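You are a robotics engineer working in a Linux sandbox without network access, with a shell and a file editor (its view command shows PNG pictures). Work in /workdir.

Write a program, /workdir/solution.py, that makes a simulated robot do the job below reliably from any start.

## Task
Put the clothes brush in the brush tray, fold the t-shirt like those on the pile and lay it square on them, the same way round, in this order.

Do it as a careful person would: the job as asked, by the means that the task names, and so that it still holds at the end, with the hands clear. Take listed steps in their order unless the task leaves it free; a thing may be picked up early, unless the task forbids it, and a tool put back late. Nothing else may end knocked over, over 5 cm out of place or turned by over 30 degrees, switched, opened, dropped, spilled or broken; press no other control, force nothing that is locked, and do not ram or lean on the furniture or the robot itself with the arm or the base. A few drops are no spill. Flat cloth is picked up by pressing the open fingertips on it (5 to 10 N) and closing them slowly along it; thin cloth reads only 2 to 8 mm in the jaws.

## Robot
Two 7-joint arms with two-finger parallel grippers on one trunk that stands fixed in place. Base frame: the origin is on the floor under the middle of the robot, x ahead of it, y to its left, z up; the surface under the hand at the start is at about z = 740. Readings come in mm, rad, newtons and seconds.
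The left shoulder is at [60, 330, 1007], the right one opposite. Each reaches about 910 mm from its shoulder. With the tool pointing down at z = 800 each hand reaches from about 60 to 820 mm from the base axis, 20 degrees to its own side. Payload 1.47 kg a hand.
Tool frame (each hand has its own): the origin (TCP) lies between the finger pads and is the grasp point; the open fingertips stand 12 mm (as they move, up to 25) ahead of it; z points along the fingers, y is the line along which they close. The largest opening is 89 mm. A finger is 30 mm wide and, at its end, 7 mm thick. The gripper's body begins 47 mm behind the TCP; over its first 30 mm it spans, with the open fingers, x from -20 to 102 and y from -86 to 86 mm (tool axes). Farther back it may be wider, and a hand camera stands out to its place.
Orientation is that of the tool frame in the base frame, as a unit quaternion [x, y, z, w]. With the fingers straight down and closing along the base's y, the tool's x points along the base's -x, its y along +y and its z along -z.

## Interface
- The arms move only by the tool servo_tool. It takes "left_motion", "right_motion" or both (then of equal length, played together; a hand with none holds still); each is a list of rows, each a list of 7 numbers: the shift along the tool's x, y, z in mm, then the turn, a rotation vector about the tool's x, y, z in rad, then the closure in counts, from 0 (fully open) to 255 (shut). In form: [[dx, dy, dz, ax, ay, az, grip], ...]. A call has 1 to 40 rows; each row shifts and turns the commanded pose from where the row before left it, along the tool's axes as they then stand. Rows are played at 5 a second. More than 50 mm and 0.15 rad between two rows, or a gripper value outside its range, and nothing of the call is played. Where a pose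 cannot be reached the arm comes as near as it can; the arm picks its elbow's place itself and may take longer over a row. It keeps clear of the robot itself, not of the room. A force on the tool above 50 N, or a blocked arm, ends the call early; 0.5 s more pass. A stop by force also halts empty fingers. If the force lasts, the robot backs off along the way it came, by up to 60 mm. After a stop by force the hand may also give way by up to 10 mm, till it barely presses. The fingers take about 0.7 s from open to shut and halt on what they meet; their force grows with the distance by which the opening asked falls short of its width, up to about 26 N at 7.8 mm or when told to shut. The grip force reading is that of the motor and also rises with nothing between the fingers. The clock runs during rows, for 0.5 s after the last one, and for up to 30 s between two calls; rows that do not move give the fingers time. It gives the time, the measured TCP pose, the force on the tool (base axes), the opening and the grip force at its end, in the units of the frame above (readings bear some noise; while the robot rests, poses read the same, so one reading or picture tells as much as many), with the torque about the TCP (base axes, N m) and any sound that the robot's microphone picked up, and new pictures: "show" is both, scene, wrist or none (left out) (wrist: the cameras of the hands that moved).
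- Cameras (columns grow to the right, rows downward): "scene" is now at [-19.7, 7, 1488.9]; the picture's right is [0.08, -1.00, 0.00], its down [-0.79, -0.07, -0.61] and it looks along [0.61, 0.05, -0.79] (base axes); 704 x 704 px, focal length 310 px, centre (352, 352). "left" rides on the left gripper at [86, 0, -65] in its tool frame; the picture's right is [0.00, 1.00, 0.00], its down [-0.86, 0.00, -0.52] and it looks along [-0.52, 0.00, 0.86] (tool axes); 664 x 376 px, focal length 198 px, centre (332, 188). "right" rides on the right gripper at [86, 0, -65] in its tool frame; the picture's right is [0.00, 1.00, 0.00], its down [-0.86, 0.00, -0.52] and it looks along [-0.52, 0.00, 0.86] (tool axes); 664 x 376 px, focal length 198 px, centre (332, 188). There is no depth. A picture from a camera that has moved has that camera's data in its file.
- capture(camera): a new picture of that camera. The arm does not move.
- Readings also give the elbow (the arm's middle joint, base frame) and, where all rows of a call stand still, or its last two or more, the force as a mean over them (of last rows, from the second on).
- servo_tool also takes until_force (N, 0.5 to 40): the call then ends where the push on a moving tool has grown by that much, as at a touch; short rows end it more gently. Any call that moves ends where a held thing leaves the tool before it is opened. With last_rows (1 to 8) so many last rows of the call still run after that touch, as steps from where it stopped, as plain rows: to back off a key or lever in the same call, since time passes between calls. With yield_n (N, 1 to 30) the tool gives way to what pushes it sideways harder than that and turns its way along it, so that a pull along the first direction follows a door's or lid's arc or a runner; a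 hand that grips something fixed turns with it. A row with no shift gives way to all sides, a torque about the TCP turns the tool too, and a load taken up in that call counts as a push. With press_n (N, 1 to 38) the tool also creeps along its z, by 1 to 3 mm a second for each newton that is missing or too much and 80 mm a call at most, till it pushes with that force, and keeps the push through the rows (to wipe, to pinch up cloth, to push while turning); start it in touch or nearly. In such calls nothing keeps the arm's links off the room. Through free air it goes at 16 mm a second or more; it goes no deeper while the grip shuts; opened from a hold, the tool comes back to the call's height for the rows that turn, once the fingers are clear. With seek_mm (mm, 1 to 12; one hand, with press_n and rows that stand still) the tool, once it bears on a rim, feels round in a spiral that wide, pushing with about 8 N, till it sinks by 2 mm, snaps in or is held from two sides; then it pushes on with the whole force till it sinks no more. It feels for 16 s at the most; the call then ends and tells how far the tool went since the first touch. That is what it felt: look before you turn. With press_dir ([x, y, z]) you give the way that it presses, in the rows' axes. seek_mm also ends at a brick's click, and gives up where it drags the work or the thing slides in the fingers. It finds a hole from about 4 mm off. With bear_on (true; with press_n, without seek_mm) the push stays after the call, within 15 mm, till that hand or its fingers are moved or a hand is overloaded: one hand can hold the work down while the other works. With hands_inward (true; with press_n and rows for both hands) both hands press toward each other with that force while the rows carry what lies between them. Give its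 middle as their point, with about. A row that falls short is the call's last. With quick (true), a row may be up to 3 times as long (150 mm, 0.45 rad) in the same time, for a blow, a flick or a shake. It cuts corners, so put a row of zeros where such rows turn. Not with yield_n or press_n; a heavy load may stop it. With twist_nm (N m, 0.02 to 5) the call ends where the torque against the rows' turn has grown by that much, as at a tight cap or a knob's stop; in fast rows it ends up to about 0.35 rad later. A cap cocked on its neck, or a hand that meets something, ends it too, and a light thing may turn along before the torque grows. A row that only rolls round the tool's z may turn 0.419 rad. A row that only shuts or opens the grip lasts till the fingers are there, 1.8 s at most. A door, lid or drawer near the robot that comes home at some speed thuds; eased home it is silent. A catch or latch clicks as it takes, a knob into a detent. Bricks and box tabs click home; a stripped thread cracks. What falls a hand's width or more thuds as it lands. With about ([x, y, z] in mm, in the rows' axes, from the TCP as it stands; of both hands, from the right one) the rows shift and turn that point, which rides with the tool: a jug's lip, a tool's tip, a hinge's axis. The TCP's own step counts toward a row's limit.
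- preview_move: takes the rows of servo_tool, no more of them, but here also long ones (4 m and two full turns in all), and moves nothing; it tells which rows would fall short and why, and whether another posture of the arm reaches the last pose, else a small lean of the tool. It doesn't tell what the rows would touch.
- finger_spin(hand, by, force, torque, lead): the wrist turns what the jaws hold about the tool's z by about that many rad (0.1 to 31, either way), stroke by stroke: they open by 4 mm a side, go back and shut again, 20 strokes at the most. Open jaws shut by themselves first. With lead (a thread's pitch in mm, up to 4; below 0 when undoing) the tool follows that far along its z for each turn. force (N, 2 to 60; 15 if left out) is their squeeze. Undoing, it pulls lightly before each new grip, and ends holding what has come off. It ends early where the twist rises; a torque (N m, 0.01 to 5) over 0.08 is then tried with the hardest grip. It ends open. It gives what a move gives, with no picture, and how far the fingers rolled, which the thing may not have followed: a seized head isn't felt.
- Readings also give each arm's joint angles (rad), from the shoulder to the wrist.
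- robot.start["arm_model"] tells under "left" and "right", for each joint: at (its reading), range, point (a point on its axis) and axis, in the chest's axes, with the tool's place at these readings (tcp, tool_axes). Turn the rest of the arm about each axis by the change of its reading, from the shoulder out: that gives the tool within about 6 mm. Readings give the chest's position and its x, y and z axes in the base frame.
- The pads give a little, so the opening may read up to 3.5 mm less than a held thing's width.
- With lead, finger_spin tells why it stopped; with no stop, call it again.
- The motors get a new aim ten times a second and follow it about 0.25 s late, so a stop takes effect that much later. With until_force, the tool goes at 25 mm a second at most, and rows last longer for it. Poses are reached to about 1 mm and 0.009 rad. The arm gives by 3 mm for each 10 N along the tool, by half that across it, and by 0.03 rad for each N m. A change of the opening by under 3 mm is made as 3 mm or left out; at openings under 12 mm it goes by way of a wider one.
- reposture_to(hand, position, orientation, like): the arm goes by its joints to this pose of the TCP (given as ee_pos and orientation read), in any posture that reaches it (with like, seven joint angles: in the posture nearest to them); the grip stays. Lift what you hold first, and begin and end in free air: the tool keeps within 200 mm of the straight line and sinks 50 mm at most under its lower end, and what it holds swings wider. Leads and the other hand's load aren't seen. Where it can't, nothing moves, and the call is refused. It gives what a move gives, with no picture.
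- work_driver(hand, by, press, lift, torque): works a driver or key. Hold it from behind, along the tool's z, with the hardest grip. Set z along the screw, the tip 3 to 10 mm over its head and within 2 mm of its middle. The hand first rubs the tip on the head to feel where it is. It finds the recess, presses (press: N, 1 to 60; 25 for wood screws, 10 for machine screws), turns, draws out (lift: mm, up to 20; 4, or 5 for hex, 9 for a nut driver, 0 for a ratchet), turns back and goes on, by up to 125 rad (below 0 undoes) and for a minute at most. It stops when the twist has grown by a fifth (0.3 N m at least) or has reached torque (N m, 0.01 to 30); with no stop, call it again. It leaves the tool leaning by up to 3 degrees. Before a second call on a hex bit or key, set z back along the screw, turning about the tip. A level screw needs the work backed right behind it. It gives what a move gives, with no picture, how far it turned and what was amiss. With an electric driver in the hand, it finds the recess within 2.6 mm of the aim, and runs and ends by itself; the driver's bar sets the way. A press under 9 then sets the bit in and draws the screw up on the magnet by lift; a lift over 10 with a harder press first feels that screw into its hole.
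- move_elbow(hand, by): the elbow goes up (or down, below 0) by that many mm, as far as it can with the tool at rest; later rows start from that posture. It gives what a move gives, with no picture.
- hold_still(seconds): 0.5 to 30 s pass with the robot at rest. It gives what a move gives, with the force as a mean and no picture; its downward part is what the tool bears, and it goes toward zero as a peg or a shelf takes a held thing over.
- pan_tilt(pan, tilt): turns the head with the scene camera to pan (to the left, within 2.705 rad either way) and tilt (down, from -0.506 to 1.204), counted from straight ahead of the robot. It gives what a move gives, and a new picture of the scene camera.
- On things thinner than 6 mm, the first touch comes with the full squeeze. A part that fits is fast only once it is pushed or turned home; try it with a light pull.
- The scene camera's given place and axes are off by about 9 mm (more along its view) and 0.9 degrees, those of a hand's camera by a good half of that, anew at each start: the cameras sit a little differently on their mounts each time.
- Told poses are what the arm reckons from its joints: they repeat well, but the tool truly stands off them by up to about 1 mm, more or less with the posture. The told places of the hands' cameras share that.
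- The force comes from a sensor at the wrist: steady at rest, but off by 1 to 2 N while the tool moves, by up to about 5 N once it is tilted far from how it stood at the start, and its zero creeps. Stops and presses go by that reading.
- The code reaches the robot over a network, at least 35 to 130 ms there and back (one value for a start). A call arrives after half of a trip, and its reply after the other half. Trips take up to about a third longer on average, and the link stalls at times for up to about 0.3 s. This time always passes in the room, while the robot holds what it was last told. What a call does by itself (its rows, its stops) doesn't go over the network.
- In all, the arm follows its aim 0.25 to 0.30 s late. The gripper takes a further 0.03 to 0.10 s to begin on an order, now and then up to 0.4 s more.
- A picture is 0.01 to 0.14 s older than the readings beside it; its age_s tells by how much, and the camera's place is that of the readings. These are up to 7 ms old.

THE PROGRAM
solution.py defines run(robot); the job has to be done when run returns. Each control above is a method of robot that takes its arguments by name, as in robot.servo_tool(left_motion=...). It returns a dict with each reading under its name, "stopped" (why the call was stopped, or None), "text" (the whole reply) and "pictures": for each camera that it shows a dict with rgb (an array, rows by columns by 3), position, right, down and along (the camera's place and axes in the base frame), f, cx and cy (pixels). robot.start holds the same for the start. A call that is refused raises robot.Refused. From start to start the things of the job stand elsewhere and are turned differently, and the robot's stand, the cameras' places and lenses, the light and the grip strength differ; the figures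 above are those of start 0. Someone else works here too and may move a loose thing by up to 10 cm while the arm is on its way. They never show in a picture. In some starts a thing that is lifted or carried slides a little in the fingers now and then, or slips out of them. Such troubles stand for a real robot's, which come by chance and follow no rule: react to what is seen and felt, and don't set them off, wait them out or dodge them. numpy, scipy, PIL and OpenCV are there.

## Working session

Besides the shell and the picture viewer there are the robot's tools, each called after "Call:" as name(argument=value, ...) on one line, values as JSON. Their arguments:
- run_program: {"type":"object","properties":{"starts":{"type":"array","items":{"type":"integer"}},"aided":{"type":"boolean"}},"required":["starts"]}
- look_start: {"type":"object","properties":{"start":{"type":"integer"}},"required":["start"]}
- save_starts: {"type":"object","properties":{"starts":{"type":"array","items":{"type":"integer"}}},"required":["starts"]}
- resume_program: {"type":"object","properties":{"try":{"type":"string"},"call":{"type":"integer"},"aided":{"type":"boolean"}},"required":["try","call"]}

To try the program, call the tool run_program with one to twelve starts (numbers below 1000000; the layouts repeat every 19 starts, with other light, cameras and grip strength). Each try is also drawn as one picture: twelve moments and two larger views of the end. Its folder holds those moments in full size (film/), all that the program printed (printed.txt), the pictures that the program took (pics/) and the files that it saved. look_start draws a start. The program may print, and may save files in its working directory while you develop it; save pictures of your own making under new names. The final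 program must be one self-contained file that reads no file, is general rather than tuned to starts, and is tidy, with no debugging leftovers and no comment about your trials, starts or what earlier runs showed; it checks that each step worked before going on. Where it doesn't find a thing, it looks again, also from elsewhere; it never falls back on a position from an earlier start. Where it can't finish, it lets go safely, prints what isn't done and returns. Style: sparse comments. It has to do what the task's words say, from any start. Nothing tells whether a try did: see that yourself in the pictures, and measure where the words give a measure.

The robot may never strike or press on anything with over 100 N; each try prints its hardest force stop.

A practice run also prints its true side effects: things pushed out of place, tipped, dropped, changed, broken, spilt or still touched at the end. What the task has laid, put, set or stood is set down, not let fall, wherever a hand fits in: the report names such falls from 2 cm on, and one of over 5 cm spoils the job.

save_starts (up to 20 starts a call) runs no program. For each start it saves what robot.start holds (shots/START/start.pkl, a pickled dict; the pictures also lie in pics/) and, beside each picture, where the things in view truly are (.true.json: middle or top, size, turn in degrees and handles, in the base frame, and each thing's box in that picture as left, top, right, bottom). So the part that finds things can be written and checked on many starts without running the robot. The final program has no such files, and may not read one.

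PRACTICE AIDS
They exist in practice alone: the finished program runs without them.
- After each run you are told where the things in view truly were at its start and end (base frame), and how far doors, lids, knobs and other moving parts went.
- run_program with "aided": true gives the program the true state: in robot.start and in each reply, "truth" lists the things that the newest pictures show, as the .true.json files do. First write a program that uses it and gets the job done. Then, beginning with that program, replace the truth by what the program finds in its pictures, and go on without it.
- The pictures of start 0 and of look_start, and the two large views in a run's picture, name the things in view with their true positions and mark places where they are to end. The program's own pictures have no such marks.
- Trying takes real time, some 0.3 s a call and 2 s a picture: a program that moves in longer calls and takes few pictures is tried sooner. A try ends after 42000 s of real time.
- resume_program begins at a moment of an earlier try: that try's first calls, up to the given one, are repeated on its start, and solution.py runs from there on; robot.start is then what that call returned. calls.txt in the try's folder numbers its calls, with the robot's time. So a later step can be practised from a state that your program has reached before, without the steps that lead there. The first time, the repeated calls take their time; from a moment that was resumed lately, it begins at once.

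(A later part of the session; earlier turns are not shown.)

```bash
cd /workdir; cat dev/main.py | sed -n 1,380p
```

```text
"""Puts the clothes brush in its tray, folds the t-shirt like those on the pile and lays it on them."""
import cv2
import numpy as np
from scipy import ndimage
from scipy.optimize import least_squares
from scipy.spatial import cKDTree
from scipy.spatial.transform import Rotation as Rot
from scipy.stats import theilslopes

TABLE = 740.0
CLOTH = TABLE + 2.0
RIM = TABLE + 24.0
BRUSH_GRIP = TABLE + 35.0
HANDOVER = np.array([600.0, 0.0])
OPEN, SHUT = 89.0, 0.0
SIDE = {'left': 1, 'right': -1}
CAMERA_PLACE = np.array([86.0, 0.0, -65.0])
MOUNT_SPREAD = {'left': (3.0, 0.005), 'right': (3.0, 0.005), 'scene': (6.0, 0.01)}  # mm, rad
WOOD_TONE = -0.21
CELL = 2.0
GRID = np.stack(np.meshgrid(np.arange(60, 1000, CELL), np.arange(-950, 1000, CELL), indexing='ij'), -1)

# Hand camera stations: place, height, heading, lean.
LOOKOUTS = [{'left': ((620, 300), 1150, 0, 15), 'right': ((620, -250), 1150, 0, 15)},
            {'left': ((480, 430), 1150, 80, 10), 'right': ((420, -400), 1150, -80, 10)},
            {'left': ((520, 600), 1150, 20, 15), 'right': ((680, -450), 1150, -30, 22)},
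            {'left': ((450, 150), 1180, 40, 15), 'right': ((420, -560), 1180, -80, 15)}]


class Stuck(Exception):
    """The job cannot go on."""


# ---------------------------------------------------------------- geometry

def unit(degrees):
    return np.array([np.cos(np.radians(degrees)), np.sin(np.radians(degrees))])


def bearing(vector):
    return np.degrees(np.arctan2(vector[1], vector[0]))


def wrap(angle, middle=0, span=360):
    return (angle - middle + span / 2) % span - span / 2 + middle


def spin(axis, degrees):
    return Rot.from_euler(axis, degrees, degrees=True).as_matrix()


def pointing(heading=0, lean=0, toward=0):
    """Fingers down, camera toward the heading, fingertips leaning toward a bearing."""
    return spin('z', toward) @ spin('y', -lean) @ spin('z', heading - toward) @ np.diag([1.0, -1, -1])


def across_edge(outward, pitch=0, roll=0):
    """Jaws closing along a bearing; the fingertips lean along it by pitch and to its left by roll."""
    return spin('z', outward) @ spin('y', -pitch) @ spin('x', roll) @ pointing(-90)


def from_shoulder(hand, point):
    offset = np.asarray(point[:2], float) - [60, 330 * SIDE[hand]]
    return np.linalg.norm(offset), bearing(offset)


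def reach_lean(hand, point):
    """The lean, and its bearing, with which a hand gets down to a far point."""
    distance, toward = from_shoulder(hand, point)
    return np.clip((distance - 700) / 4, 0, 30), toward


def tcp_for(tip, axes, width=4):
    """The TCP that puts the lowest fingertip corner at the height of tip."""
    ahead = np.sqrt(55 ** 2 - (width / 2 - 9) ** 2) - 30
    return np.asarray(tip, float) - ahead * axes[:, 2] + [0, 0, 15 * abs(axes[2, 0])]


class Box:
    """The rectangle round a set of grid points; yaw is along its length."""

    def __init__(self, points, yaw=None):
        if yaw is None:
            _, size, yaw = cv2.minAreaRect(points.astype(np.float32))
            yaw = wrap(yaw + 90 * (size[1] > size[0]), 0, 180)
        self.points, self.yaw = points, yaw
        self.along, self.left = unit(yaw), unit(yaw + 90)
        u, v = points @ self.along, points @ self.left
        self.centre = (self.along * (u.max() + u.min()) + self.left * (v.max() + v.min())) / 2
        self.length, self.width = np.ptp(u) + CELL, np.ptp(v) + CELL
        self.fill = len(points) * CELL ** 2 / (self.length * self.width)

    def local(self, points):
        return (points - self.centre) @ self.along, (points - self.centre) @ self.left

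    def at(self, u, v=0):
        return self.centre + u * self.along + v * self.left

    def covers(self, points, margin=0):
        u, v = self.local(points)
        return (abs(u) < self.length / 2 + margin) & (abs(v) < self.width / 2 + margin)

    def sides(self, stations):
        """Right and left edge at stations along the length."""
        u, v = self.local(self.points)
        cuts = [v[abs(u - station) < 4] for station in stations]
        return np.array([(cut.min(), cut.max()) if len(cut) else (0, 0) for cut in cuts]).T

    def ends(self, offset):
        u, v = self.local(self.points)
        cut = u[abs(v - offset) < 10]
        return (cut.min(), cut.max()) if len(cut) else (0, 0)

    def agrees(self, other, shift=8, turn=5):
        return np.linalg.norm(self.centre - other.centre) < shift and abs(wrap(self.yaw - other.yaw, 0, 180)) < turn


def garment_box(points, yaw):
    """A box laid on the middle line of a folded garment that lies roughly along yaw."""
    box = Box(points, wrap(Box(points).yaw, yaw, 90))
    stations = np.linspace(20 - box.length / 2, box.length / 2 - 60, 15)
    box = Box(points, box.yaw + np.degrees(theilslopes(box.sides(stations).mean(0), stations)[0]))
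    box.centre = box.at(0, np.median(box.sides(stations).mean(0)))
    return box


class OpenSide:
    """Side seam, hem corner and sleeve opening on one side of a shirt that lies with its hem toward the robot."""

    def __init__(self, points, side):
        box = Box(points, 0)
        stations = np.arange(100, 340, 12) - box.length / 2
        slope, offset = theilslopes(box.sides(stations)[int(side > 0)], stations, method='joint')[:2]
        self.yaw = np.degrees(np.arctan(slope))
        self.along, self.out = unit(self.yaw), side * unit(self.yaw + 90)
        origin = box.at(0, offset)
        u, v = (points - origin) @ self.along, (points - origin) @ self.out
        hem = np.median([u[abs(v + inset) < 6].min(initial=np.inf) for inset in range(40, 240, 20)])
        self.corner, self.length = origin + hem * self.along, u.max() - hem
        self.has_sleeve = np.isfinite(hem) and np.sum(v > 30) * CELL ** 2 > 5000
        if self.has_sleeve:
            sleeve = np.flatnonzero(v > 25)
            tip, lower = points[np.argmax(v + 0.3 * u)], points[sleeve[np.argmin((u - 0.3 * v)[sleeve])]]
            opening = (lower - tip) / np.linalg.norm(lower - tip)
            self.cuff, self.cuff_out = tip + 32 * opening, unit(bearing(opening) - 90 * side)


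# ---------------------------------------------------------------- vision

class View:
    """A picture, its colour classes and its camera pose with the mount error taken out."""

    def __init__(self, camera, picture, mounts):
        self.camera, self.mounts = camera, mounts
        self.f, self.middle = picture['f'], np.array([picture['cx'], picture['cy']]) - 0.5
        self.told_place = np.array(picture['position'], float)
        self.told_axes = Rot.from_matrix(np.array([picture[k] for k in ('right', 'down', 'along')], float).T)
        r, g, b = np.moveaxis(cv2.GaussianBlur(np.asarray(picture['rgb'], np.float32), (0, 0), 0.7), 2, 0)
        self.blueness = (b - r) / (b + r + 20)
        # The table's tone gives the colour cast away.
        tones = self.sample(self.blueness, self.to_pixels(GRID[80::8, 100:-100:8], TABLE))
        self.blueness += WOOD_TONE - np.median(np.append(tones[(tones < -0.1) & (tones > -0.42)], [WOOD_TONE] * 20))
        self.blue = self.blueness > 0.15
        yellow = ((2 * g - r - b) / (r + g + b + 30) > 0.09) & (r > 0.92 * g) & (self.blueness < -0.2)
        glare = np.minimum(r, g) > 232
        self.yellow = ndimage.binary_propagation(yellow, mask=yellow | glare)
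        self.wood = (self.blueness < WOOD_TONE / 2) & (r > 0.98 * g) & ~self.yellow
        self.grey = ~(self.blue | self.yellow | self.wood)

    def pose(self, mount=None):
        mount = self.mounts[self.camera] if mount is None else mount
        return (self.told_place + self.told_axes.apply(mount[:3]),
                (self.told_axes * Rot.from_rotvec(mount[3:])).as_matrix())

    def to_plane(self, pixels, z, mount=None):
        place, axes = self.pose(mount)
        rays = np.c_[(pixels - self.middle) / self.f, np.ones(len(pixels))] @ axes.T
        return place[:2] + rays[:, :2] * ((z - place[2]) / np.minimum(rays[:, 2:], -1e-3))

    def to_pixels(self, points, z):
        place, axes = self.pose()
        local = (points - place[:2]) @ axes[:2] + (z - place[2]) * axes[2]
        return np.clip(self.middle + self.f * local[..., :2] / np.maximum(local[..., 2:], 1e-3), -9, 9999)

    @staticmethod
    def sample(image, pixels):
        return ndimage.map_coordinates(image.astype(np.float32), [pixels[..., 1], pixels[..., 0]], order=1)

    def shows(self, mask, z, points=GRID):
        """Which points of the plane at height z fall on a mask of the picture."""
        return self.sample(mask, self.to_pixels(points, z)) > 0.5

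    def footprints(self, mask, low, high):
        """Boxes round the things of a mask that stand between two heights and are wholly in view, largest first."""
        plan = ndimage.binary_opening(self.shows(mask, low) & self.shows(mask, high), iterations=2)
        seen = ndimage.binary_erosion(self.shows(np.ones(mask.shape), high), iterations=2)
        return [Box(GRID[part]) for part in parts(plan) if seen[part].all()]

    def cloth(self):
        """Blue cloth together with what is printed on it."""
        holes, _ = ndimage.label(~self.blue)
        return self.blue | (np.bincount(holes.ravel())[holes] < 0.03 * self.blue.size) & \
            ndimage.binary_fill_holes(self.blue)

    def outline(self):
        """Sub-pixel points and outward normals where blue cloth borders on the table."""
        contours, _ = cv2.findContours(self.blue.astype(np.uint8), cv2.RETR_EXTERNAL, cv2.CHAIN_APPROX_NONE)
        points = np.concatenate([np.zeros((0, 1, 2)), *contours])[::2, 0]
        soft = cv2.GaussianBlur(self.blue.astype(np.float32), (0, 0), 2.5)
        normals = -np.stack([self.sample(np.gradient(soft, axis=a), points) for a in (1, 0)], 1)
        normals /= np.linalg.norm(normals, axis=1, keepdims=True) + 1e-9
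        steps = np.arange(-3, 4.6, 0.5)
        probes = points[:, None] + steps[:, None] * normals[:, None]
        good = (self.sample(self.wood, probes[:, -1]) > 0.9) & (self.sample(self.blue, probes[:, 0]) > 0.9)
        profile = self.sample(self.blueness, probes[good])
        inside = np.clip((profile - profile[:, -1:]) / (profile[:, :1] - profile[:, -1:]), 0, 1)
        shift = steps[0] + 0.5 * (inside.sum(1) - 0.5)
        return points[good] + shift[:, None] * normals[good], normals[good]

    def edge_on_table(self, pixels, normals, mount=None):
        """Places, normals and mm per pixel of outline points."""
        points = self.to_plane(pixels, CLOTH, mount)
        along = self.to_plane(pixels + normals[:, ::-1] * [1, -1], CLOTH, mount) - points
        across = along[:, ::-1] * [1, -1] / np.linalg.norm(along, axis=1, keepdims=True)
        scale = np.sum(across * (self.to_plane(pixels + normals, CLOTH, mount) - points), 1)
        return points, across * np.sign(scale)[:, None], np.abs(scale)


def parts(plan, least=2000):
    """The connected parts of a plan, largest first."""
    labels, _ = ndimage.label(plan)
    areas = np.bincount(labels.ravel())[1:] * CELL ** 2
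    return [labels == k + 1 for k in np.argsort(-areas) if areas[k] > least]


def calibrate(views, mounts):
    """Sets the mount errors that bring the flat shirt's outline to one place in all views; tells if that worked."""
    names = list(MOUNT_SPREAD)
    spread = np.concatenate([np.repeat(MOUNT_SPREAD[name], 3) for name in names])
    found = parts(views[-1].shows(views[-1].blue, CLOTH))
    if not found:
        return False
    shirt, rest = cKDTree(GRID[found[0]]), cKDTree(np.concatenate([GRID[:1, 0]] + [GRID[p] for p in found[1:]]))
    edges = []
    for view in views:
        pixels, normals = view.outline()
        points, _, scale = view.edge_on_table(pixels, normals)
        keep = (scale < 6) & (shirt.query(points)[0] < np.minimum(80, rest.query(points)[0]))
        edges.append((pixels[keep], normals[keep]))

    def mount(x, camera):
        return (x * spread).reshape(-1, 6)[names.index(camera)]

    def residuals(x, pairs):
        points = [v.to_plane(e[0], CLOTH, mount(x, v.camera)) for v, e in zip(views, edges)]
        gaps = [np.sum((points[i][m] - points[j][k]) * n, 1) / s for i, j, m, k, n, s in pairs]
        return np.concatenate(gaps + [np.tile(x / 2, 4)])

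    x = np.zeros(len(spread))
    for gate in (60, 40, 25, 15, 10, 8, 8):
        flat = [v.edge_on_table(*e, mount(x, v.camera)) for v, e in zip(views, edges)]
        pairs = []
        for i, (pi, ni, si) in enumerate(flat):
            for j, (pj, nj, sj) in enumerate(flat[:i]):
                if len(pi) and len(pj):
                    gap, k = cKDTree(np.c_[pj, gate * nj]).query(np.c_[pi, gate * ni])
                    m = np.flatnonzero((gap < gate) & (np.sum(ni * nj[k], 1) > 0.93))
                    pairs.append((i, j, m, k[m], (ni[m] + nj[k[m]]) / 2, np.hypot(si[m], sj[k[m]])))
        fit = least_squares(residuals, x, args=(pairs,), loss='soft_l1', f_scale=gate / 16, max_nfev=6)
        x = fit.x
    good = len(fit.fun) > 2000 and np.median(np.abs(fit.fun)) < 0.3
    if good:
        mounts.update({name: mount(x, name) for name in names})
    return good


def find_brush(view):
    boxes = view.footprints(view.yellow, TABLE + 21, TABLE + 31)
    return next((b for b in boxes if 110 < b.length < 175 and 16 < b.width < 65 and b.fill > 0.65), None)


def find_tray(view):
    boxes = view.footprints(view.grey | ndimage.binary_dilation(view.yellow, iterations=3), TABLE, RIM)
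    return next((b for b in boxes if 180 < b.length < 230 and 105 < b.width < 145 and b.fill > 0.75), None)


def find_pile(view, z=TABLE + 26):
    """The folded garments; their yaw runs from the lettering of the print to its sign, toward the collar."""
    for box in view.footprints(view.cloth(), z, z):
        sign = box.points[view.shows(view.yellow, z, box.points)]
        lettering = box.points[view.shows(view.grey, z, box.points)]
        if 300 < box.length < 450 and 220 < box.width < 350 and box.fill > 0.8 and len(sign) > 150 and len(lettering):
            box = garment_box(box.points, bearing(sign.mean(0) - lettering.mean(0)))
            box.sign = view.to_pixels(sign.mean(0), z)
            return box
    return None


def print_height(views):
    """Height of the pile's top, from two views of the sign on it."""
    heights = np.arange(TABLE, TABLE + 150)
    tracks = [np.concatenate([v.to_plane(find_pile(v).sign[None], z) for z in heights]) for v in views]
    return heights[np.argmin(np.linalg.norm(tracks[0] - tracks[1], axis=1))]


def edge_offset(view, edge, outward, z):
    """How far outside the expected place a cloth edge lies, or None if it is not near there."""
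    steps = np.arange(-36, 37)
    strips = np.array([edge + k * outward[::-1] * [1, -1] + steps[:, None] * outward for k in (-10, -5, 0, 5, 10)])
    blue = view.shows(view.blue, z, strips).mean(0) > 0.5
    inside = np.argmin(blue)
    return steps[inside] - 0.5 if 14 < inside < 58 else None


def tray_below(view, tray, ahead):
    """Whether the end of the tray that a held brush leaves in view is where it was seen before."""
    def rim(margin):
        u, v = tray.length / 2 + margin, tray.width / 2 + margin
        end = [(u, k) for k in np.linspace(-40, 40, 9)]
        flanks = [[(k, s * v) for k in np.linspace(30, 80, 9)] for s in (1, -1)]
        return np.array([end, *flanks]) @ [unit(ahead), unit(ahead + 90)] + tray.centre
    fits = view.shows(view.grey, RIM, rim(-8)) & ~view.shows(view.grey, RIM, rim(7))
    return fits.mean(1).min() > 0.5


# ---------------------------------------------------------------- arms

class Arms:
    """Straight moves through waypoints (place, axes, opening); None keeps a value."""

    def __init__(self, robot):
        self.robot, self.state = robot, dict(robot.start)
        self.asked = {hand: self.width(hand) for hand in SIDE}

    def place(self, hand):
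        return np.array(self.state[hand + '_ee_pos'], float)

    def axes(self, hand):
        return Rot.from_quat(self.state[hand + '_orientation']).as_matrix()

    def width(self, hand):
        return self.state[hand + '_grip_width']

    def holds(self, hand):
        return self.asked[hand] == SHUT and self.width(hand) > 1.2

    def move(self, ways, step=45, rows=1, hold=0, **options):
        """Plays the hands' waypoints together and tells whether they all arrived."""
        ways = {hand: way if isinstance(way, list) else [way] for hand, way in ways.items()}
        now = {hand: (self.place(hand), self.axes(hand), self.asked[hand]) for hand in ways}
        motion = {hand: [] for hand in ways}
        for k in range(max(map(len, ways.values()))):
            goal = {hand: [old if new is None else new for old, new in zip(now[hand], (*way[k], None, None))]
                    for hand, way in ways.items()}
            shift = {hand: np.asarray(goal[hand][0], float) - now[hand][0] for hand in ways}
            turn = {hand: Rot.from_matrix(now[hand][1].T @ goal[hand][1]).as_rotvec() for hand in ways}
            count = max(rows, *(int(np.ceil(max(np.linalg.norm(shift[hand]) / step, np.linalg.norm(turn[hand]) / 0.13)))
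                                for hand in ways))
            for hand in ways:
                for i in range(count):
                    axes = now[hand][1] @ Rot.from_rotvec(turn[hand] * i / count).as_matrix()
                    opening = now[hand][2] + (goal[hand][2] - now[hand][2]) * (i + 1) / count
                    closure = np.clip(255 * (1 - opening / OPEN), 0, 255)
                    motion[hand].append([*axes.T @ shift[hand] / count, *turn[hand] / count, closure])
            now = {hand: (np.asarray(place, float), axes, opening) for hand, (place, axes, opening) in goal.items()}
        motion = {hand: np.array(m + [[0] * 6 + m[-1][6:]] * hold).tolist() for hand, m in motion.items()}
        self.asked.update({hand: now[hand][2] for hand in ways})
        for first in range(0, max(map(len, motion.values())), 40):
            self.state.update(self.robot.servo_tool(
                **{hand + '_motion': m[first:first + 40] for hand, m in motion.items()}, **options))
            if self.state['stopped'] or 'out of reach' in self.state['text']:
                return False
        return True

    def must(self, ways, **options):
        if not self.move(ways, **options):
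            raise Stuck(self.state['stopped'] or 'a hand could not reach its place')

    def shift(self, hands, offset, **options):
        return self.move({hand: (self.place(hand) + offset,) for hand in hands}, **options)
```

```bash
cd /workdir; cat dev/main.py | sed -n 380,760p
```

```text
        return self.move({hand: (self.place(hand) + offset,) for hand in hands}, **options)

    def rise(self, z):
        low = [hand for hand in SIDE if self.place(hand)[2] < z - 10]
        if low:
            self.move({hand: ([*self.place(hand)[:2], z],) for hand in low})

    def home(self):
        """Brings both arms to an elbow-up posture."""
        for hand, side in SIDE.items():
            try:
                self.state.update(self.robot.reposture_to(
                    hand=hand, position=[400, 330 * side, 1000],
                    orientation=Rot.from_matrix(pointing()).as_quat().tolist(), like=[0, -0.4, 0, 2.2, 0, 1.3, 0]))
            except self.robot.Refused:
                self.move({hand: ([400, 330 * side, 1000], pointing())})

    def park(self):
        """Takes both hands out of the head camera's way."""
        self.rise(870)
        ways = {hand: ([330, 520 * side, 1000], pointing(30 * side), OPEN) for hand, side in SIDE.items()}
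        if not self.move(ways):
            self.home()
            self.move(ways)

    def let_go(self):
        """Lowers what is held till it rests, then opens and withdraws."""
        holding = [hand for hand in SIDE if self.holds(hand)]
        if holding:
            self.move({hand: ([*self.place(hand)[:2], BRUSH_GRIP],) for hand in holding}, step=5, until_force=4)
            self.move({hand: (None, None, max(50, self.width(hand) + 20)) for hand in holding}, hold=2)
        self.rise(900)
        self.park()


# ---------------------------------------------------------------- the job

class Job:
    def __init__(self, robot):
        self.robot, self.arms = robot, Arms(robot)
        self.mounts = {camera: np.zeros(6) for camera in MOUNT_SPREAD}
        self.pile = self.pile_top = None

    def view(self, camera):
        return View(camera, self.robot.capture(camera=camera)['pictures'][camera], self.mounts)

    def look(self, stations):
        ways = {}
        for hand, (place, z, heading, lean) in stations.items():
            axes = pointing(heading, lean, heading)
            ways[hand] = (np.r_[place, z] - axes @ CAMERA_PLACE, axes, OPEN)
        self.arms.move(ways, hold=1)
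        return [self.view(hand) for hand in stations]

    def search(self, finder, name):
        """Looks with the head camera, then from one lookout after another."""
        self.arms.park()
        found = finder(self.view('scene'))
        for stations in LOOKOUTS:
            found = found or next(filter(None, map(finder, self.look(stations))), None)
        if not found:
            raise Stuck(f'the {name} was not found')
        return found

    def survey(self):
        views = [View(camera, picture, self.mounts) for camera, picture in self.robot.start['pictures'].items()]
        self.arms.home()
        for lookouts in (LOOKOUTS[:2], LOOKOUTS[2:], LOOKOUTS[:2]):
            for stations in lookouts:
                views += self.look(stations)
            self.arms.park()
            views.append(self.view('scene'))
            if calibrate(views, self.mounts):
                return
            views = views[-5:]
        raise Stuck('the cameras do not agree on where the shirt lies')

    # ---- brush

    def stow_brush(self):
        doubted = None
        for _ in range(8):
            tray, brush = self.search(find_tray, 'tray'), self.search(find_brush, 'brush')
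            if tray.covers(np.array([brush.at(-brush.length / 2 + 8), brush.at(brush.length / 2 - 8)]), -4).all():
                return
            hand = 'right' if from_shoulder('right', brush.centre)[0] < 790 and brush.centre[1] < 150 else 'left'
            self.arms.park()
            if self.take_brush(hand, brush):
                if hand == 'left':
                    self.hand_brush_over(hand)
                elif not self.put_in_tray(tray, doubted is not None and tray.agrees(doubted)):
                    doubted = tray
            self.arms.move({hand: (None, None, 62)}, hold=1)
            self.arms.rise(900)
        raise Stuck('the brush would not stay in the fingers or in the tray')

    def take_brush(self, hand, brush):
        arms = self.arms
        heading = 0.6 * from_shoulder(hand, brush.centre)[1] + 15 * SIDE[hand]
        for height in (900, 830, 830, 830):
            heading = wrap(brush.yaw, heading, 180)
            axes = pointing(heading, *reach_lean(hand, brush.centre))
            arms.move({hand: ([*brush.centre, height], axes, OPEN)}, hold=1)
            before, brush = brush, find_brush(self.view(hand))
            if not brush:
                return False
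            if height < 900 and brush.agrees(before):
                break
        else:
            return False
        axes = pointing(wrap(brush.yaw, heading, 180), *reach_lean(hand, brush.centre))
        arms.move({hand: ([*brush.centre, 815], axes, 75)})
        arms.move({hand: ([*brush.centre, BRUSH_GRIP], axes)}, step=5, until_force=6)
        if arms.place(hand)[2] > BRUSH_GRIP + 12:
            return False
        arms.move({hand: (None, None, SHUT)})
        return 25 < arms.width(hand) < 52 and abs(self.brush_offset(hand, brush.length)) < 30

    def brush_offset(self, hand, length=140):
        """How far the held brush's middle is ahead of the fingers, judged by the end below the camera."""
        view, place = self.view(hand), self.arms.place(hand)
        steps = np.arange(20, 120)
        line = place + steps[:, None] * unit(bearing(self.arms.axes(hand)[:, 0])) @ np.eye(2, 3)
        return 20 + view.shows(view.yellow, place[2] - 6, line[:, :2]).sum() - length / 2

    def carry_brush(self, hand, point, axes, clearance):
        """Keeps the brush low, so that a slip is only a short drop."""
        z = BRUSH_GRIP + clearance
        self.arms.move({hand: [([*self.arms.place(hand)[:2], z],), ([*point, z], axes)]}, step=25, hold=1)
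        return self.arms.width(hand) > 20 and np.linalg.norm(self.arms.place(hand)[:2] - point) < 6

    def set_brush_down(self, hand):
        if self.arms.width(hand) > 20:
            self.arms.move({hand: ([*self.arms.place(hand)[:2], BRUSH_GRIP - 8],)}, step=4, until_force=3)

    def hand_brush_over(self, hand, clearance=24):
        """Sets the brush down where both hands reach it."""
        self.carry_brush(hand, HANDOVER, pointing(), clearance)
        self.set_brush_down(hand)

    def put_in_tray(self, tray, trusted):
        """Tells False if the tray was no longer in its place."""
        heading = wrap(tray.yaw, -90, 180)
        axes = pointing(heading, *reach_lean('right', tray.centre))
        if self.carry_brush('right', tray.centre + 18 * unit(heading), axes, 44):
            if not (trusted or tray_below(self.view('right'), tray, heading)):
                self.hand_brush_over('right', 44)
                return False
            offset = np.clip(self.brush_offset('right'), -30, 30)
            self.carry_brush('right', tray.centre - offset * unit(heading), axes, 44)
        self.set_brush_down('right')
        return True

    # ---- measuring cloth

    def measure_pile(self):
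        for offset in (0, 40, -40):
            rough = self.search(find_pile, 'pile')
            self.arms.park()
            scene = self.view('scene')
            above, = self.look({'right': (rough.centre + [0, offset - 20], 1180, -90, 15)})
            pile = find_pile(above)
            if pile:
                other = scene if find_pile(scene) else self.look({'right': (pile.centre + [0, 120], 1180, -90, 25)})[0]
                if find_pile(other):
                    self.pile_top = print_height([above, other])
                    self.pile = find_pile(above, self.pile_top - 5) or pile
                    if abs(self.pile.yaw) > 25:
                        raise Stuck('the pile lies a way round that the arms cannot match')
                    return
        raise Stuck('the pile could not be measured')

    def shirt_in(self, view, z):
        found = parts(view.shows(view.blue, z) & ~self.pile.covers(GRID, 15), 50000)
        return GRID[found[0]] if found else None

    def shirt(self, z=CLOTH):
        def finder(view):
            points = self.shirt_in(view, z)
            return None if points is None else Box(points)
        return self.search(finder, 'shirt').points

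    # ---- handling cloth

    def pinch(self, spots, opening, depth, z, force=6, level=False):
        """Takes cloth edges (place, outward, axes), the inner finger pressing on the cloth and staying put.

        Gives the points that are held, or None if an edge is no longer where it was.
        """
        arms, held = self.arms, {}

        def stand(hand, offset, height):
            edge, outward, axes = spots[hand]
            return tcp_for([*edge + outward * (offset + opening / 2 - depth), z + height], axes, opening), axes, opening

        for attempt in range(3):
            hands = [hand for hand in spots if hand not in held]
            for hand in hands:
                arms.must({hand: stand(hand, 0, 45)}, hold=1)
            offsets = [edge_offset(self.view(hand), *spots[hand][:2], z + 2) for hand in hands]
            if None in offsets:
                break
            offsets = dict(zip(hands, np.full(len(hands), np.mean(offsets)) if level else offsets))
            arms.must({hand: [stand(hand, offsets[hand], 30), stand(hand, offsets[hand], -0.5)] for hand in hands}, step=15)
            arms.move({hand: (arms.place(hand) - np.r_[spots[hand][1], 0] * (opening / 2 - 3), None, SHUT)
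                       for hand in hands}, rows=6, hold=3, press_n=force + 1.5 * attempt)
            for hand in hands:
                if arms.holds(hand):
                    held[hand] = spots[hand][0] + spots[hand][1] * (offsets[hand] - depth)
                else:
                    arms.move({hand: (arms.place(hand) + [0, 0, 30], None, opening)})
            if len(held) == len(spots):
                return held
        if held:
            self.release({hand: spots[hand][1] for hand in held})
        return None

    def carry(self, ways, **options):
        self.arms.must(ways, **options)
        if not all(self.arms.holds(hand) for hand in ways):
            raise Stuck('the shirt slipped out of the fingers')

    def release(self, outward, opening=45, sweep=35, dip=2):
        """Opens, strokes the pinched edge flat with the inner finger and lifts off."""
        arms, ways = self.arms, {}
        for hand, direction in outward.items():
            place, out = arms.place(hand), np.r_[direction, 0]
            ways[hand] = [(place + out * (opening / 2 - 4) - [0, 0, dip], None, opening),
                          (place + out * (opening / 2 + sweep),)]
        arms.move(ways, rows=3)
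        if not arms.shift(outward, [0, 0, 70]):
            for hand, direction in outward.items():
                arms.shift([hand], np.r_[-30 * direction, 60])

    # ---- folding

    def fold_sides(self):
        points = self.shirt()
        right, left = OpenSide(points, -1), OpenSide(points, 1)
        if not (right.has_sleeve and left.has_sleeve and abs(right.yaw) < 20):
            raise Stuck('the shirt does not lie flat with its hem toward the robot')
        half = (right.corner - left.corner) @ right.out / 2
        # The first fold also draws the shirt toward the middle, where both hands reach its other side.
        middle = max(20, self.pile.points[:, 1].max() + 178)
        for side in (-1, 1):
            for _ in range(3):
                marks = OpenSide(points, side)
                if not marks.has_sleeve:
                    break
                self.fold_side(marks, side, half, min(0, middle - marks.corner[1] - half) if side < 0 else 0)
                points = self.shirt()
            if OpenSide(points, side).has_sleeve:
                raise Stuck('a side of the shirt could not be folded in')

    def fold_side(self, marks, side, half, drift):
        arms = self.arms
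        far, near = ('left', 'right') if side > 0 else ('right', 'left')
        slant = wrap(bearing(marks.cuff_out) - bearing(marks.out))
        arms.must({far: ([450, 330 * side, 950], pointing()), near: ([400, -250 * side, 950], pointing())})
        held = self.pinch({far: (marks.cuff, marks.cuff_out, pointing(marks.yaw + slant, 12, marks.yaw + slant)),
                           near: (marks.corner + 35 * marks.along, marks.out, pointing(marks.yaw))}, 60, 32, CLOTH)
        if not held:
            return
        # The fold tapers toward the hem, so that the lower half will hide behind the upper one.
        at_shoulder = self.pile.width / 2 + 8
        start = marks.corner + marks.out * (at_shoulder - 16 - half)
        out = unit(bearing(marks.out) + side * np.degrees(16 / marks.length))
        drag, angles = np.array([0, drift]), np.linspace(0, np.pi, 11)[1:]
        if drift < -5:
            self.carry({hand: [(tcp_for([*held[hand] + 5 * out, CLOTH + 50], arms.axes(hand)),),
                               (tcp_for([*held[hand] + drag - 20 * out, CLOTH + 70], arms.axes(hand)),)]
                        for hand in held}, step=30)
            angles = angles[3:]
        ways = {hand: [] for hand in held}
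        for angle in angles:
            sin, cos, done = np.sin(angle), np.cos(angle), angle / np.pi
            for hand in held:
                radius = (held[hand] - start) @ out
                z = CLOTH + 0.9 * (radius + 7) * (0.55 * sin + 0.45 * (1 - abs(cos))) + 14 * done
                axes = pointing(marks.yaw)
                if hand == far:
                    heading = marks.yaw + slant * cos
                    axes = pointing(heading, 12 + 15 * sin + 18 * done * (side < 0), heading)
                    z += 2 * done * (side > 0)
                ways[hand].append((tcp_for([*held[hand] + drag - out * radius * (1 - cos), z], axes), axes))
        self.carry(ways)
        self.release({far: marks.cuff_out - 2 * (marks.cuff_out @ out) * out, near: -out})
        arms.move({near: (arms.place(near) + [30, -250 * side, 30],), far: (arms.place(far) + [-60, 40 * side, 60],)})

    def fold_hem(self):
        for _ in range(3):
            strip = garment_box(self.shirt(CLOTH + 3), 0)
            if strip.length < 1.5 * self.pile.length:
                break
            if abs(strip.width - self.pile.width) > 60:
                raise Stuck('the shirt is not folded to the width of the pile')
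            self.bring_hem_up(strip)
        package = garment_box(self.shirt(CLOTH + 8), 0)
        if abs(package.length - self.pile.length) > 60:
            raise Stuck('the shirt is not folded to the length of the pile')
        return package

    def bring_hem_up(self, strip):
        arms, depth = self.arms, 32
        hem, neck = strip.ends(0)
        right, left = strip.sides([hem + 40, hem + 60]).mean(1)
        offsets = {'left': left - 20, 'right': right + 20}
        arms.must({hand: ([330, strip.centre[1] + 200 * side, 950], pointing(80 * side)) for hand, side in SIDE.items()})
        held = self.pinch({hand: (strip.at(hem, offsets[hand]), -strip.along, pointing(strip.yaw + 90 * side))
                           for hand, side in SIDE.items()}, 55, depth, CLOTH + 3, level=True)
        if not held:
            return
        # Lifting the hem draws the collar end within reach.
        self.carry({hand: (tcp_for([*held[hand] + 10 * strip.along + 2 * side * strip.left, CLOTH + 320], arms.axes(hand)),)
                    for hand, side in SIDE.items()}, step=35, hold=1)
        gap = np.clip(2 * (self.pile.length - 9) - (neck - hem), 15, 80)
        end = self.collar_end(strip, hem) - strip.along * (gap + depth)
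        radius = (neck - hem - gap) / 2 - depth
        ways = {hand: [] for hand in SIDE}
        for angle in np.linspace(np.pi / 2, np.pi, 6):
            z = CLOTH + 0.95 * radius * (0.45 * np.sin(angle) + 0.55 * (1 + np.cos(angle))) + 22 * angle / np.pi
            for hand, side in SIDE.items():
                point = end - strip.along * radius * (1 + np.cos(angle)) + strip.left * side * ((left - right) / 2 - 18)
                ways[hand].append((tcp_for([*point, z], arms.axes(hand)),))
        self.carry(ways, step=40)
        self.release({hand: strip.along for hand in SIDE})

    def collar_end(self, strip, hem):
        """The middle of the neckline, seen while the hem is held up."""
        u, v = strip.local(GRID)
        beyond = (u > hem + 300) & (abs(v) < strip.width / 2 + 30)
        for camera in ('left', 'right', 'scene'):
            view = self.view(camera)
            found = parts(view.shows(view.blue, CLOTH + 3) & beyond, 15000)
            if found:
                end = Box(GRID[found[0]], strip.yaw)
                right, left = end.sides(end.length / 2 - np.array([60, 75, 90])).mean(1)
                if abs(left - right - strip.width) < 40:
                    return end.at(end.ends((left + right) / 2)[1], (left + right) / 2)
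        raise Stuck('the collar was not seen')

    # ---- onto the pile

    def turn_package(self, package):
        """Slides the folded shirt round under the fingertips, so that its fold faces away from the robot."""
        arms, opening, angle = self.arms, 60, 150 - package.yaw
        goal = np.array([440, max(80, self.pile.points[:, 1].max() + 260)])
        spots = {'left': (75, 45, -90), 'right': (-135, -45, -70)}
        lean = reach_lean('left', package.at(75, 45))[0]

        def stand(hand, done, z):
            u, v, heading = spots[hand]
            yaw = package.yaw + angle * done
            point = package.centre + (goal - package.centre) * min(1, 2.5 * done) + u * unit(yaw) + v * unit(yaw + 90)
            axes = pointing(yaw + heading, lean * max(0, 1 - 3 * done) * (hand == 'left'))
            return tcp_for([*point, z + abs(axes[2, 1]) * opening / 2], axes, opening), axes, opening

        arms.must({hand: stand(hand, 0, TABLE + 70) for hand in SIDE})
        arms.must({hand: stand(hand, 0, TABLE + 10) for hand in SIDE}, step=18)
        arms.move({hand: (None,) for hand in SIDE}, rows=3, press_n=4)
        z = {hand: arms.place(hand)[2] - stand(hand, 0, 0)[0][2] for hand in SIDE}
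        arms.move({hand: [stand(hand, done, z[hand]) for done in np.linspace(0, 1, 24)[1:]] for hand in SIDE}, press_n=4)
        arms.shift(SIDE, [0, 0, 90])

    def measure_package(self):
        package = garment_box(self.shirt(CLOTH + 12), 150)
        above, = self.look({'right': (package.at(-70), 1150, package.yaw - 180, 15)})
        points = self.shirt_in(above, CLOTH + 12)
        package = package if points is None else garment_box(points, package.yaw)
        if abs(package.yaw - 150) > 25 or abs(package.length - self.pile.length) > 60:
            raise Stuck('the folded shirt did not turn as one piece')
        return package

    def take_package(self):
        for _ in range(3):
            package = self.measure_package()
            outward, half = package.yaw - 180, package.width / 2 - 28
            fold = np.mean([package.ends(side * half)[0] for side in (1, -1)])
            self.arms.must({'left': ([*package.at(fold, -half - 70), 900], pointing(outward - 80)),
                            'right': ([*package.at(fold, half + 50), 900], pointing(outward - 80))})
            held = self.pinch({hand: (package.at(fold, -side * half), -package.along, across_edge(outward))
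```

```bash
cd /workdir; cat dev/main.py | sed -n 760,840p; cat dev/f1.py; cat dev/proxy.py; cat dev/mk.py; cat dev/sheet.py
```

```text
            held = self.pinch({hand: (package.at(fold, -side * half), -package.along, across_edge(outward))
                               for hand, side in SIDE.items()}, 55, 31, CLOTH + 6, force=7, level=True)
            if held:
                return package, (held['left'] + held['right']) / 2, half
        raise Stuck('the folded shirt could not be picked up')

    def lay_on_pile(self, package, grip, half):
        """Hangs the shirt by its fold, lands the collar on the pile's and lays the rest toward the robot, front up."""
        pile, outward = self.pile, package.yaw - 180
        hang = package.length - 5
        high, low = self.pile_top + hang + 13, self.pile_top + 32
        landing, last = pile.at(package.length / 2 - 18), pile.at(13 - package.length / 2)
        stretch = np.clip((from_shoulder('left', landing + half * pile.left)[0] - 620) / 180, 0.3, 1)

        def ways(stations):
            result = {hand: [] for hand in SIDE}
            for point, z, yaw, far, near in stations:
                axes = {'left': across_edge(yaw, 50 * stretch * far - 10 * near, -25 * stretch * far),
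                        'right': across_edge(yaw, 25 * stretch * far - 20 * near)}
                for hand, side in SIDE.items():
                    tip = np.r_[point + side * half * unit(yaw + 90), z]
                    result[hand].append((tip + [0, 0, 10] - 15 * axes[hand][:, 2], axes[hand]))
            return result

        raised = grip + package.along * hang / 2
        self.carry(ways([(grip + package.along * hang / 4, CLOTH + 0.45 * hang, outward, 0, 0),
                         (raised, CLOTH + 0.9 * hang, outward, 0, 0), (raised, high, outward, 0, 0)]), step=35)
        self.carry(ways([(raised + (landing - raised) * f, high, outward + (pile.yaw - outward) * min(1, 1.25 * f), f, 0)
                         for f in np.linspace(0, 1, 17)[1:]]), hold=3)
        self.carry(ways([(last + (landing - last) * f, low + (high - low) * f ** 1.15, pile.yaw, f, 1 - f)
                         for f in np.linspace(1, 0, 15)[1:]]))
        self.release({hand: -pile.along for hand in SIDE}, opening=30, sweep=18, dip=0)
        self.arms.move({'left': (self.arms.place('left') + [120, 150, 100],),
                        'right': (self.arms.place('right') + [120, 0, 100],)})
        self.arms.move({'left': ([400, 330, 1000], pointing()), 'right': ([420, -400, 1000], pointing(-60))})

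    def check_pile(self):
        self.arms.home()
        above, = self.look({'right': (self.pile.centre + [0, -20], 1180, -90, 15)})
        laid = find_pile(above, self.pile_top + 24)
        self.arms.park()
        if not laid or abs(wrap(laid.yaw - self.pile.yaw)) > 8:
            raise Stuck('the shirt does not lie square on the pile with its front up')
        u, v = self.pile.local(laid.points)
        beyond = np.r_[np.array([u.max(), -u.min()]) - self.pile.length / 2,
                       np.array([v.max(), -v.min()]) - self.pile.width / 2]
        print('Edges beyond those of the pile (collar, fold, left, right): %.0f, %.0f, %.0f, %.0f mm' % tuple(beyond))
        if np.abs(beyond).max() > 25:
            raise Stuck('the shirt lies off the edges of the pile')

    def fold_shirt(self):
        self.measure_pile()
        self.fold_sides()
        self.turn_package(self.fold_hem())

    def stack_shirt(self):
        self.measure_pile()
        self.arms.home()
        self.lay_on_pile(*self.take_package())
        self.check_pile()


def run(robot):
    job = Job(robot)
    steps = [('find the things', job.survey), ('put the brush in the tray', job.stow_brush),
             ('fold the shirt', job.fold_shirt), ('lay the shirt on the pile', job.stack_shirt)]
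    for k, (_, step) in enumerate(steps):
        try:
            step()
        except (Stuck, robot.Refused) as trouble:
            print(f'Stopped: {trouble}. Not done: {", ".join(name for name, _ in steps[k:])}.')
            job.arms.let_go()
            return
    print('Done: the brush is in the tray and the folded shirt lies on the pile.')
LOW="self.pile_top + 32"; SW="opening=30, sweep=18"
A=[];B=[(LOW,"self.pile_top + 26"),(SW,"opening=30, sweep=24")];C=[(LOW,"self.pile_top + 39"),(SW,"opening=30, sweep=24")]
VAR={0:A,1:A,2:A,3:A,4:B,6:B,5:B,14:B,7:C,10:C,8:C,16:C}
def run(robot):
    S=STARTS[round(robot.start['pictures']['scene']['f'],1)]; G=build(VAR[S]); G['run'](Proxy(robot))
import time,sys,traceback
import numpy as np
STARTS= {309.9: 0, 287.7: 1, 346.1: 2, 361.0: 3, 336.2: 4, 341.5: 5, 295.0: 6, 361.1: 7, 315.6: 8, 358.1: 9, 346.9: 10, 343.0: 11, 302.1: 12, 309.7: 13, 279.0: 14, 301.6: 15, 338.1: 16, 316.1: 17, 365.5: 18}
def log(*a):
    with open('log.txt','a') as f: print(*a,file=f)
class Proxy:
    def __init__(s,r): s.r=r; s.start=r.start; s.Refused=r.Refused; s.n=0; s.t0=time.time()
    def __getattr__(s,name):
        def call(**k):
            s.n+=1; fr=sys._getframe(1); st=[]
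            while fr and len(st)<6:
                if fr.f_code.co_name not in('move','must','run','<module>','<dictcomp>','<listcomp>','carry','shift'): st.append(fr.f_code.co_name)
                fr=fr.f_back
            try: o=getattr(s.r,name)(**k)
            except s.Refused as e: log(s.n,name,'REFUSED',e); raise
            hs=[h for h in('left','right') if h+'_motion' in k or k.get('hand')==h]
            log(f"#{s.n} [{time.time()-s.t0:.0f}s clk {o.get('clock')}] {name} {k.get('camera','')} {'<'.join(st[:3])}",*[f"\n    {h} p={o[h+'_ee_pos']} F={o[h+'_wrist_force']} w={o[h+'_grip_width']} q={np.round(o[h+'_joint angles'],2).tolist()} el={np.round(o[h+'_elbow']).tolist()}" for h in hs])
            extra=[l for l in o['text'].split('\n') if not l.startswith(('left_','right_','clock','chest','head','stops so far')) and 'joints allow' not in l]
            if extra and name!='capture': log('    TEXT',extra)
            for t in o.get('truth',[]):
                if k.get('camera')=='scene' and ('shirt' in t['name']): log('    TRUTH',{a:b for a,b in t.items() if a!='box'})
            return o
        return call
def build(subs=()):
    src=SRC
    for a,b in subs:
        assert a in src,a
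        src=src.replace(a,b)
    G={'__name__':'job','log':log}; exec(src,G); return G
import sys
src=open('/workdir/dev/main.py').read(); assert "'''" not in src
open('/workdir/solution.py','w').write("SRC=r'''"+src+"'''\n"+open('/workdir/dev/proxy.py').read()+open('/workdir/dev/'+sys.argv[1]).read())
import sys,glob,os
from PIL import Image,ImageDraw
def sheet(files,out,cols=3,scale=1.0,crop=(60,130,704,560)):
    ims=[]
    for f in files:
        im=Image.open(f).convert('RGB')
        if im.size==(704,704): im=im.crop((20,150,684,526))
        elif 'flip' in os.environ: im=im.rotate(180)
        im=im.resize((int(664*scale),int(376*scale)),Image.LANCZOS)
        ImageDraw.Draw(im).text((4,4),os.path.basename(f)[:-4],fill=(255,0,0)); ims.append(im)
    w,h=ims[0].size
    W=Image.new('RGB',(w*cols,h*((len(ims)+cols-1)//cols)))
    for i,im in enumerate(ims): W.paste(im,((i%cols)*w,(i//cols)*h))
    W.save(out)
if __name__=='__main__':
    run=sorted(glob.glob(f'/workdir/runs/{sys.argv[1]}*'))[-1]
    fs=[f for f in sorted(glob.glob(run+'/pics/*.png')) if not os.path.basename(f).startswith('000')]
    if len(sys.argv)>2: fs=[f for f in fs if any(k in os.path.basename(f) for k in sys.argv[2].split(','))]
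    sheet(fs,'/workdir/view/sheet.png',int(os.environ.get('cols',3)),float(os.environ.get('scale',.85)))
```

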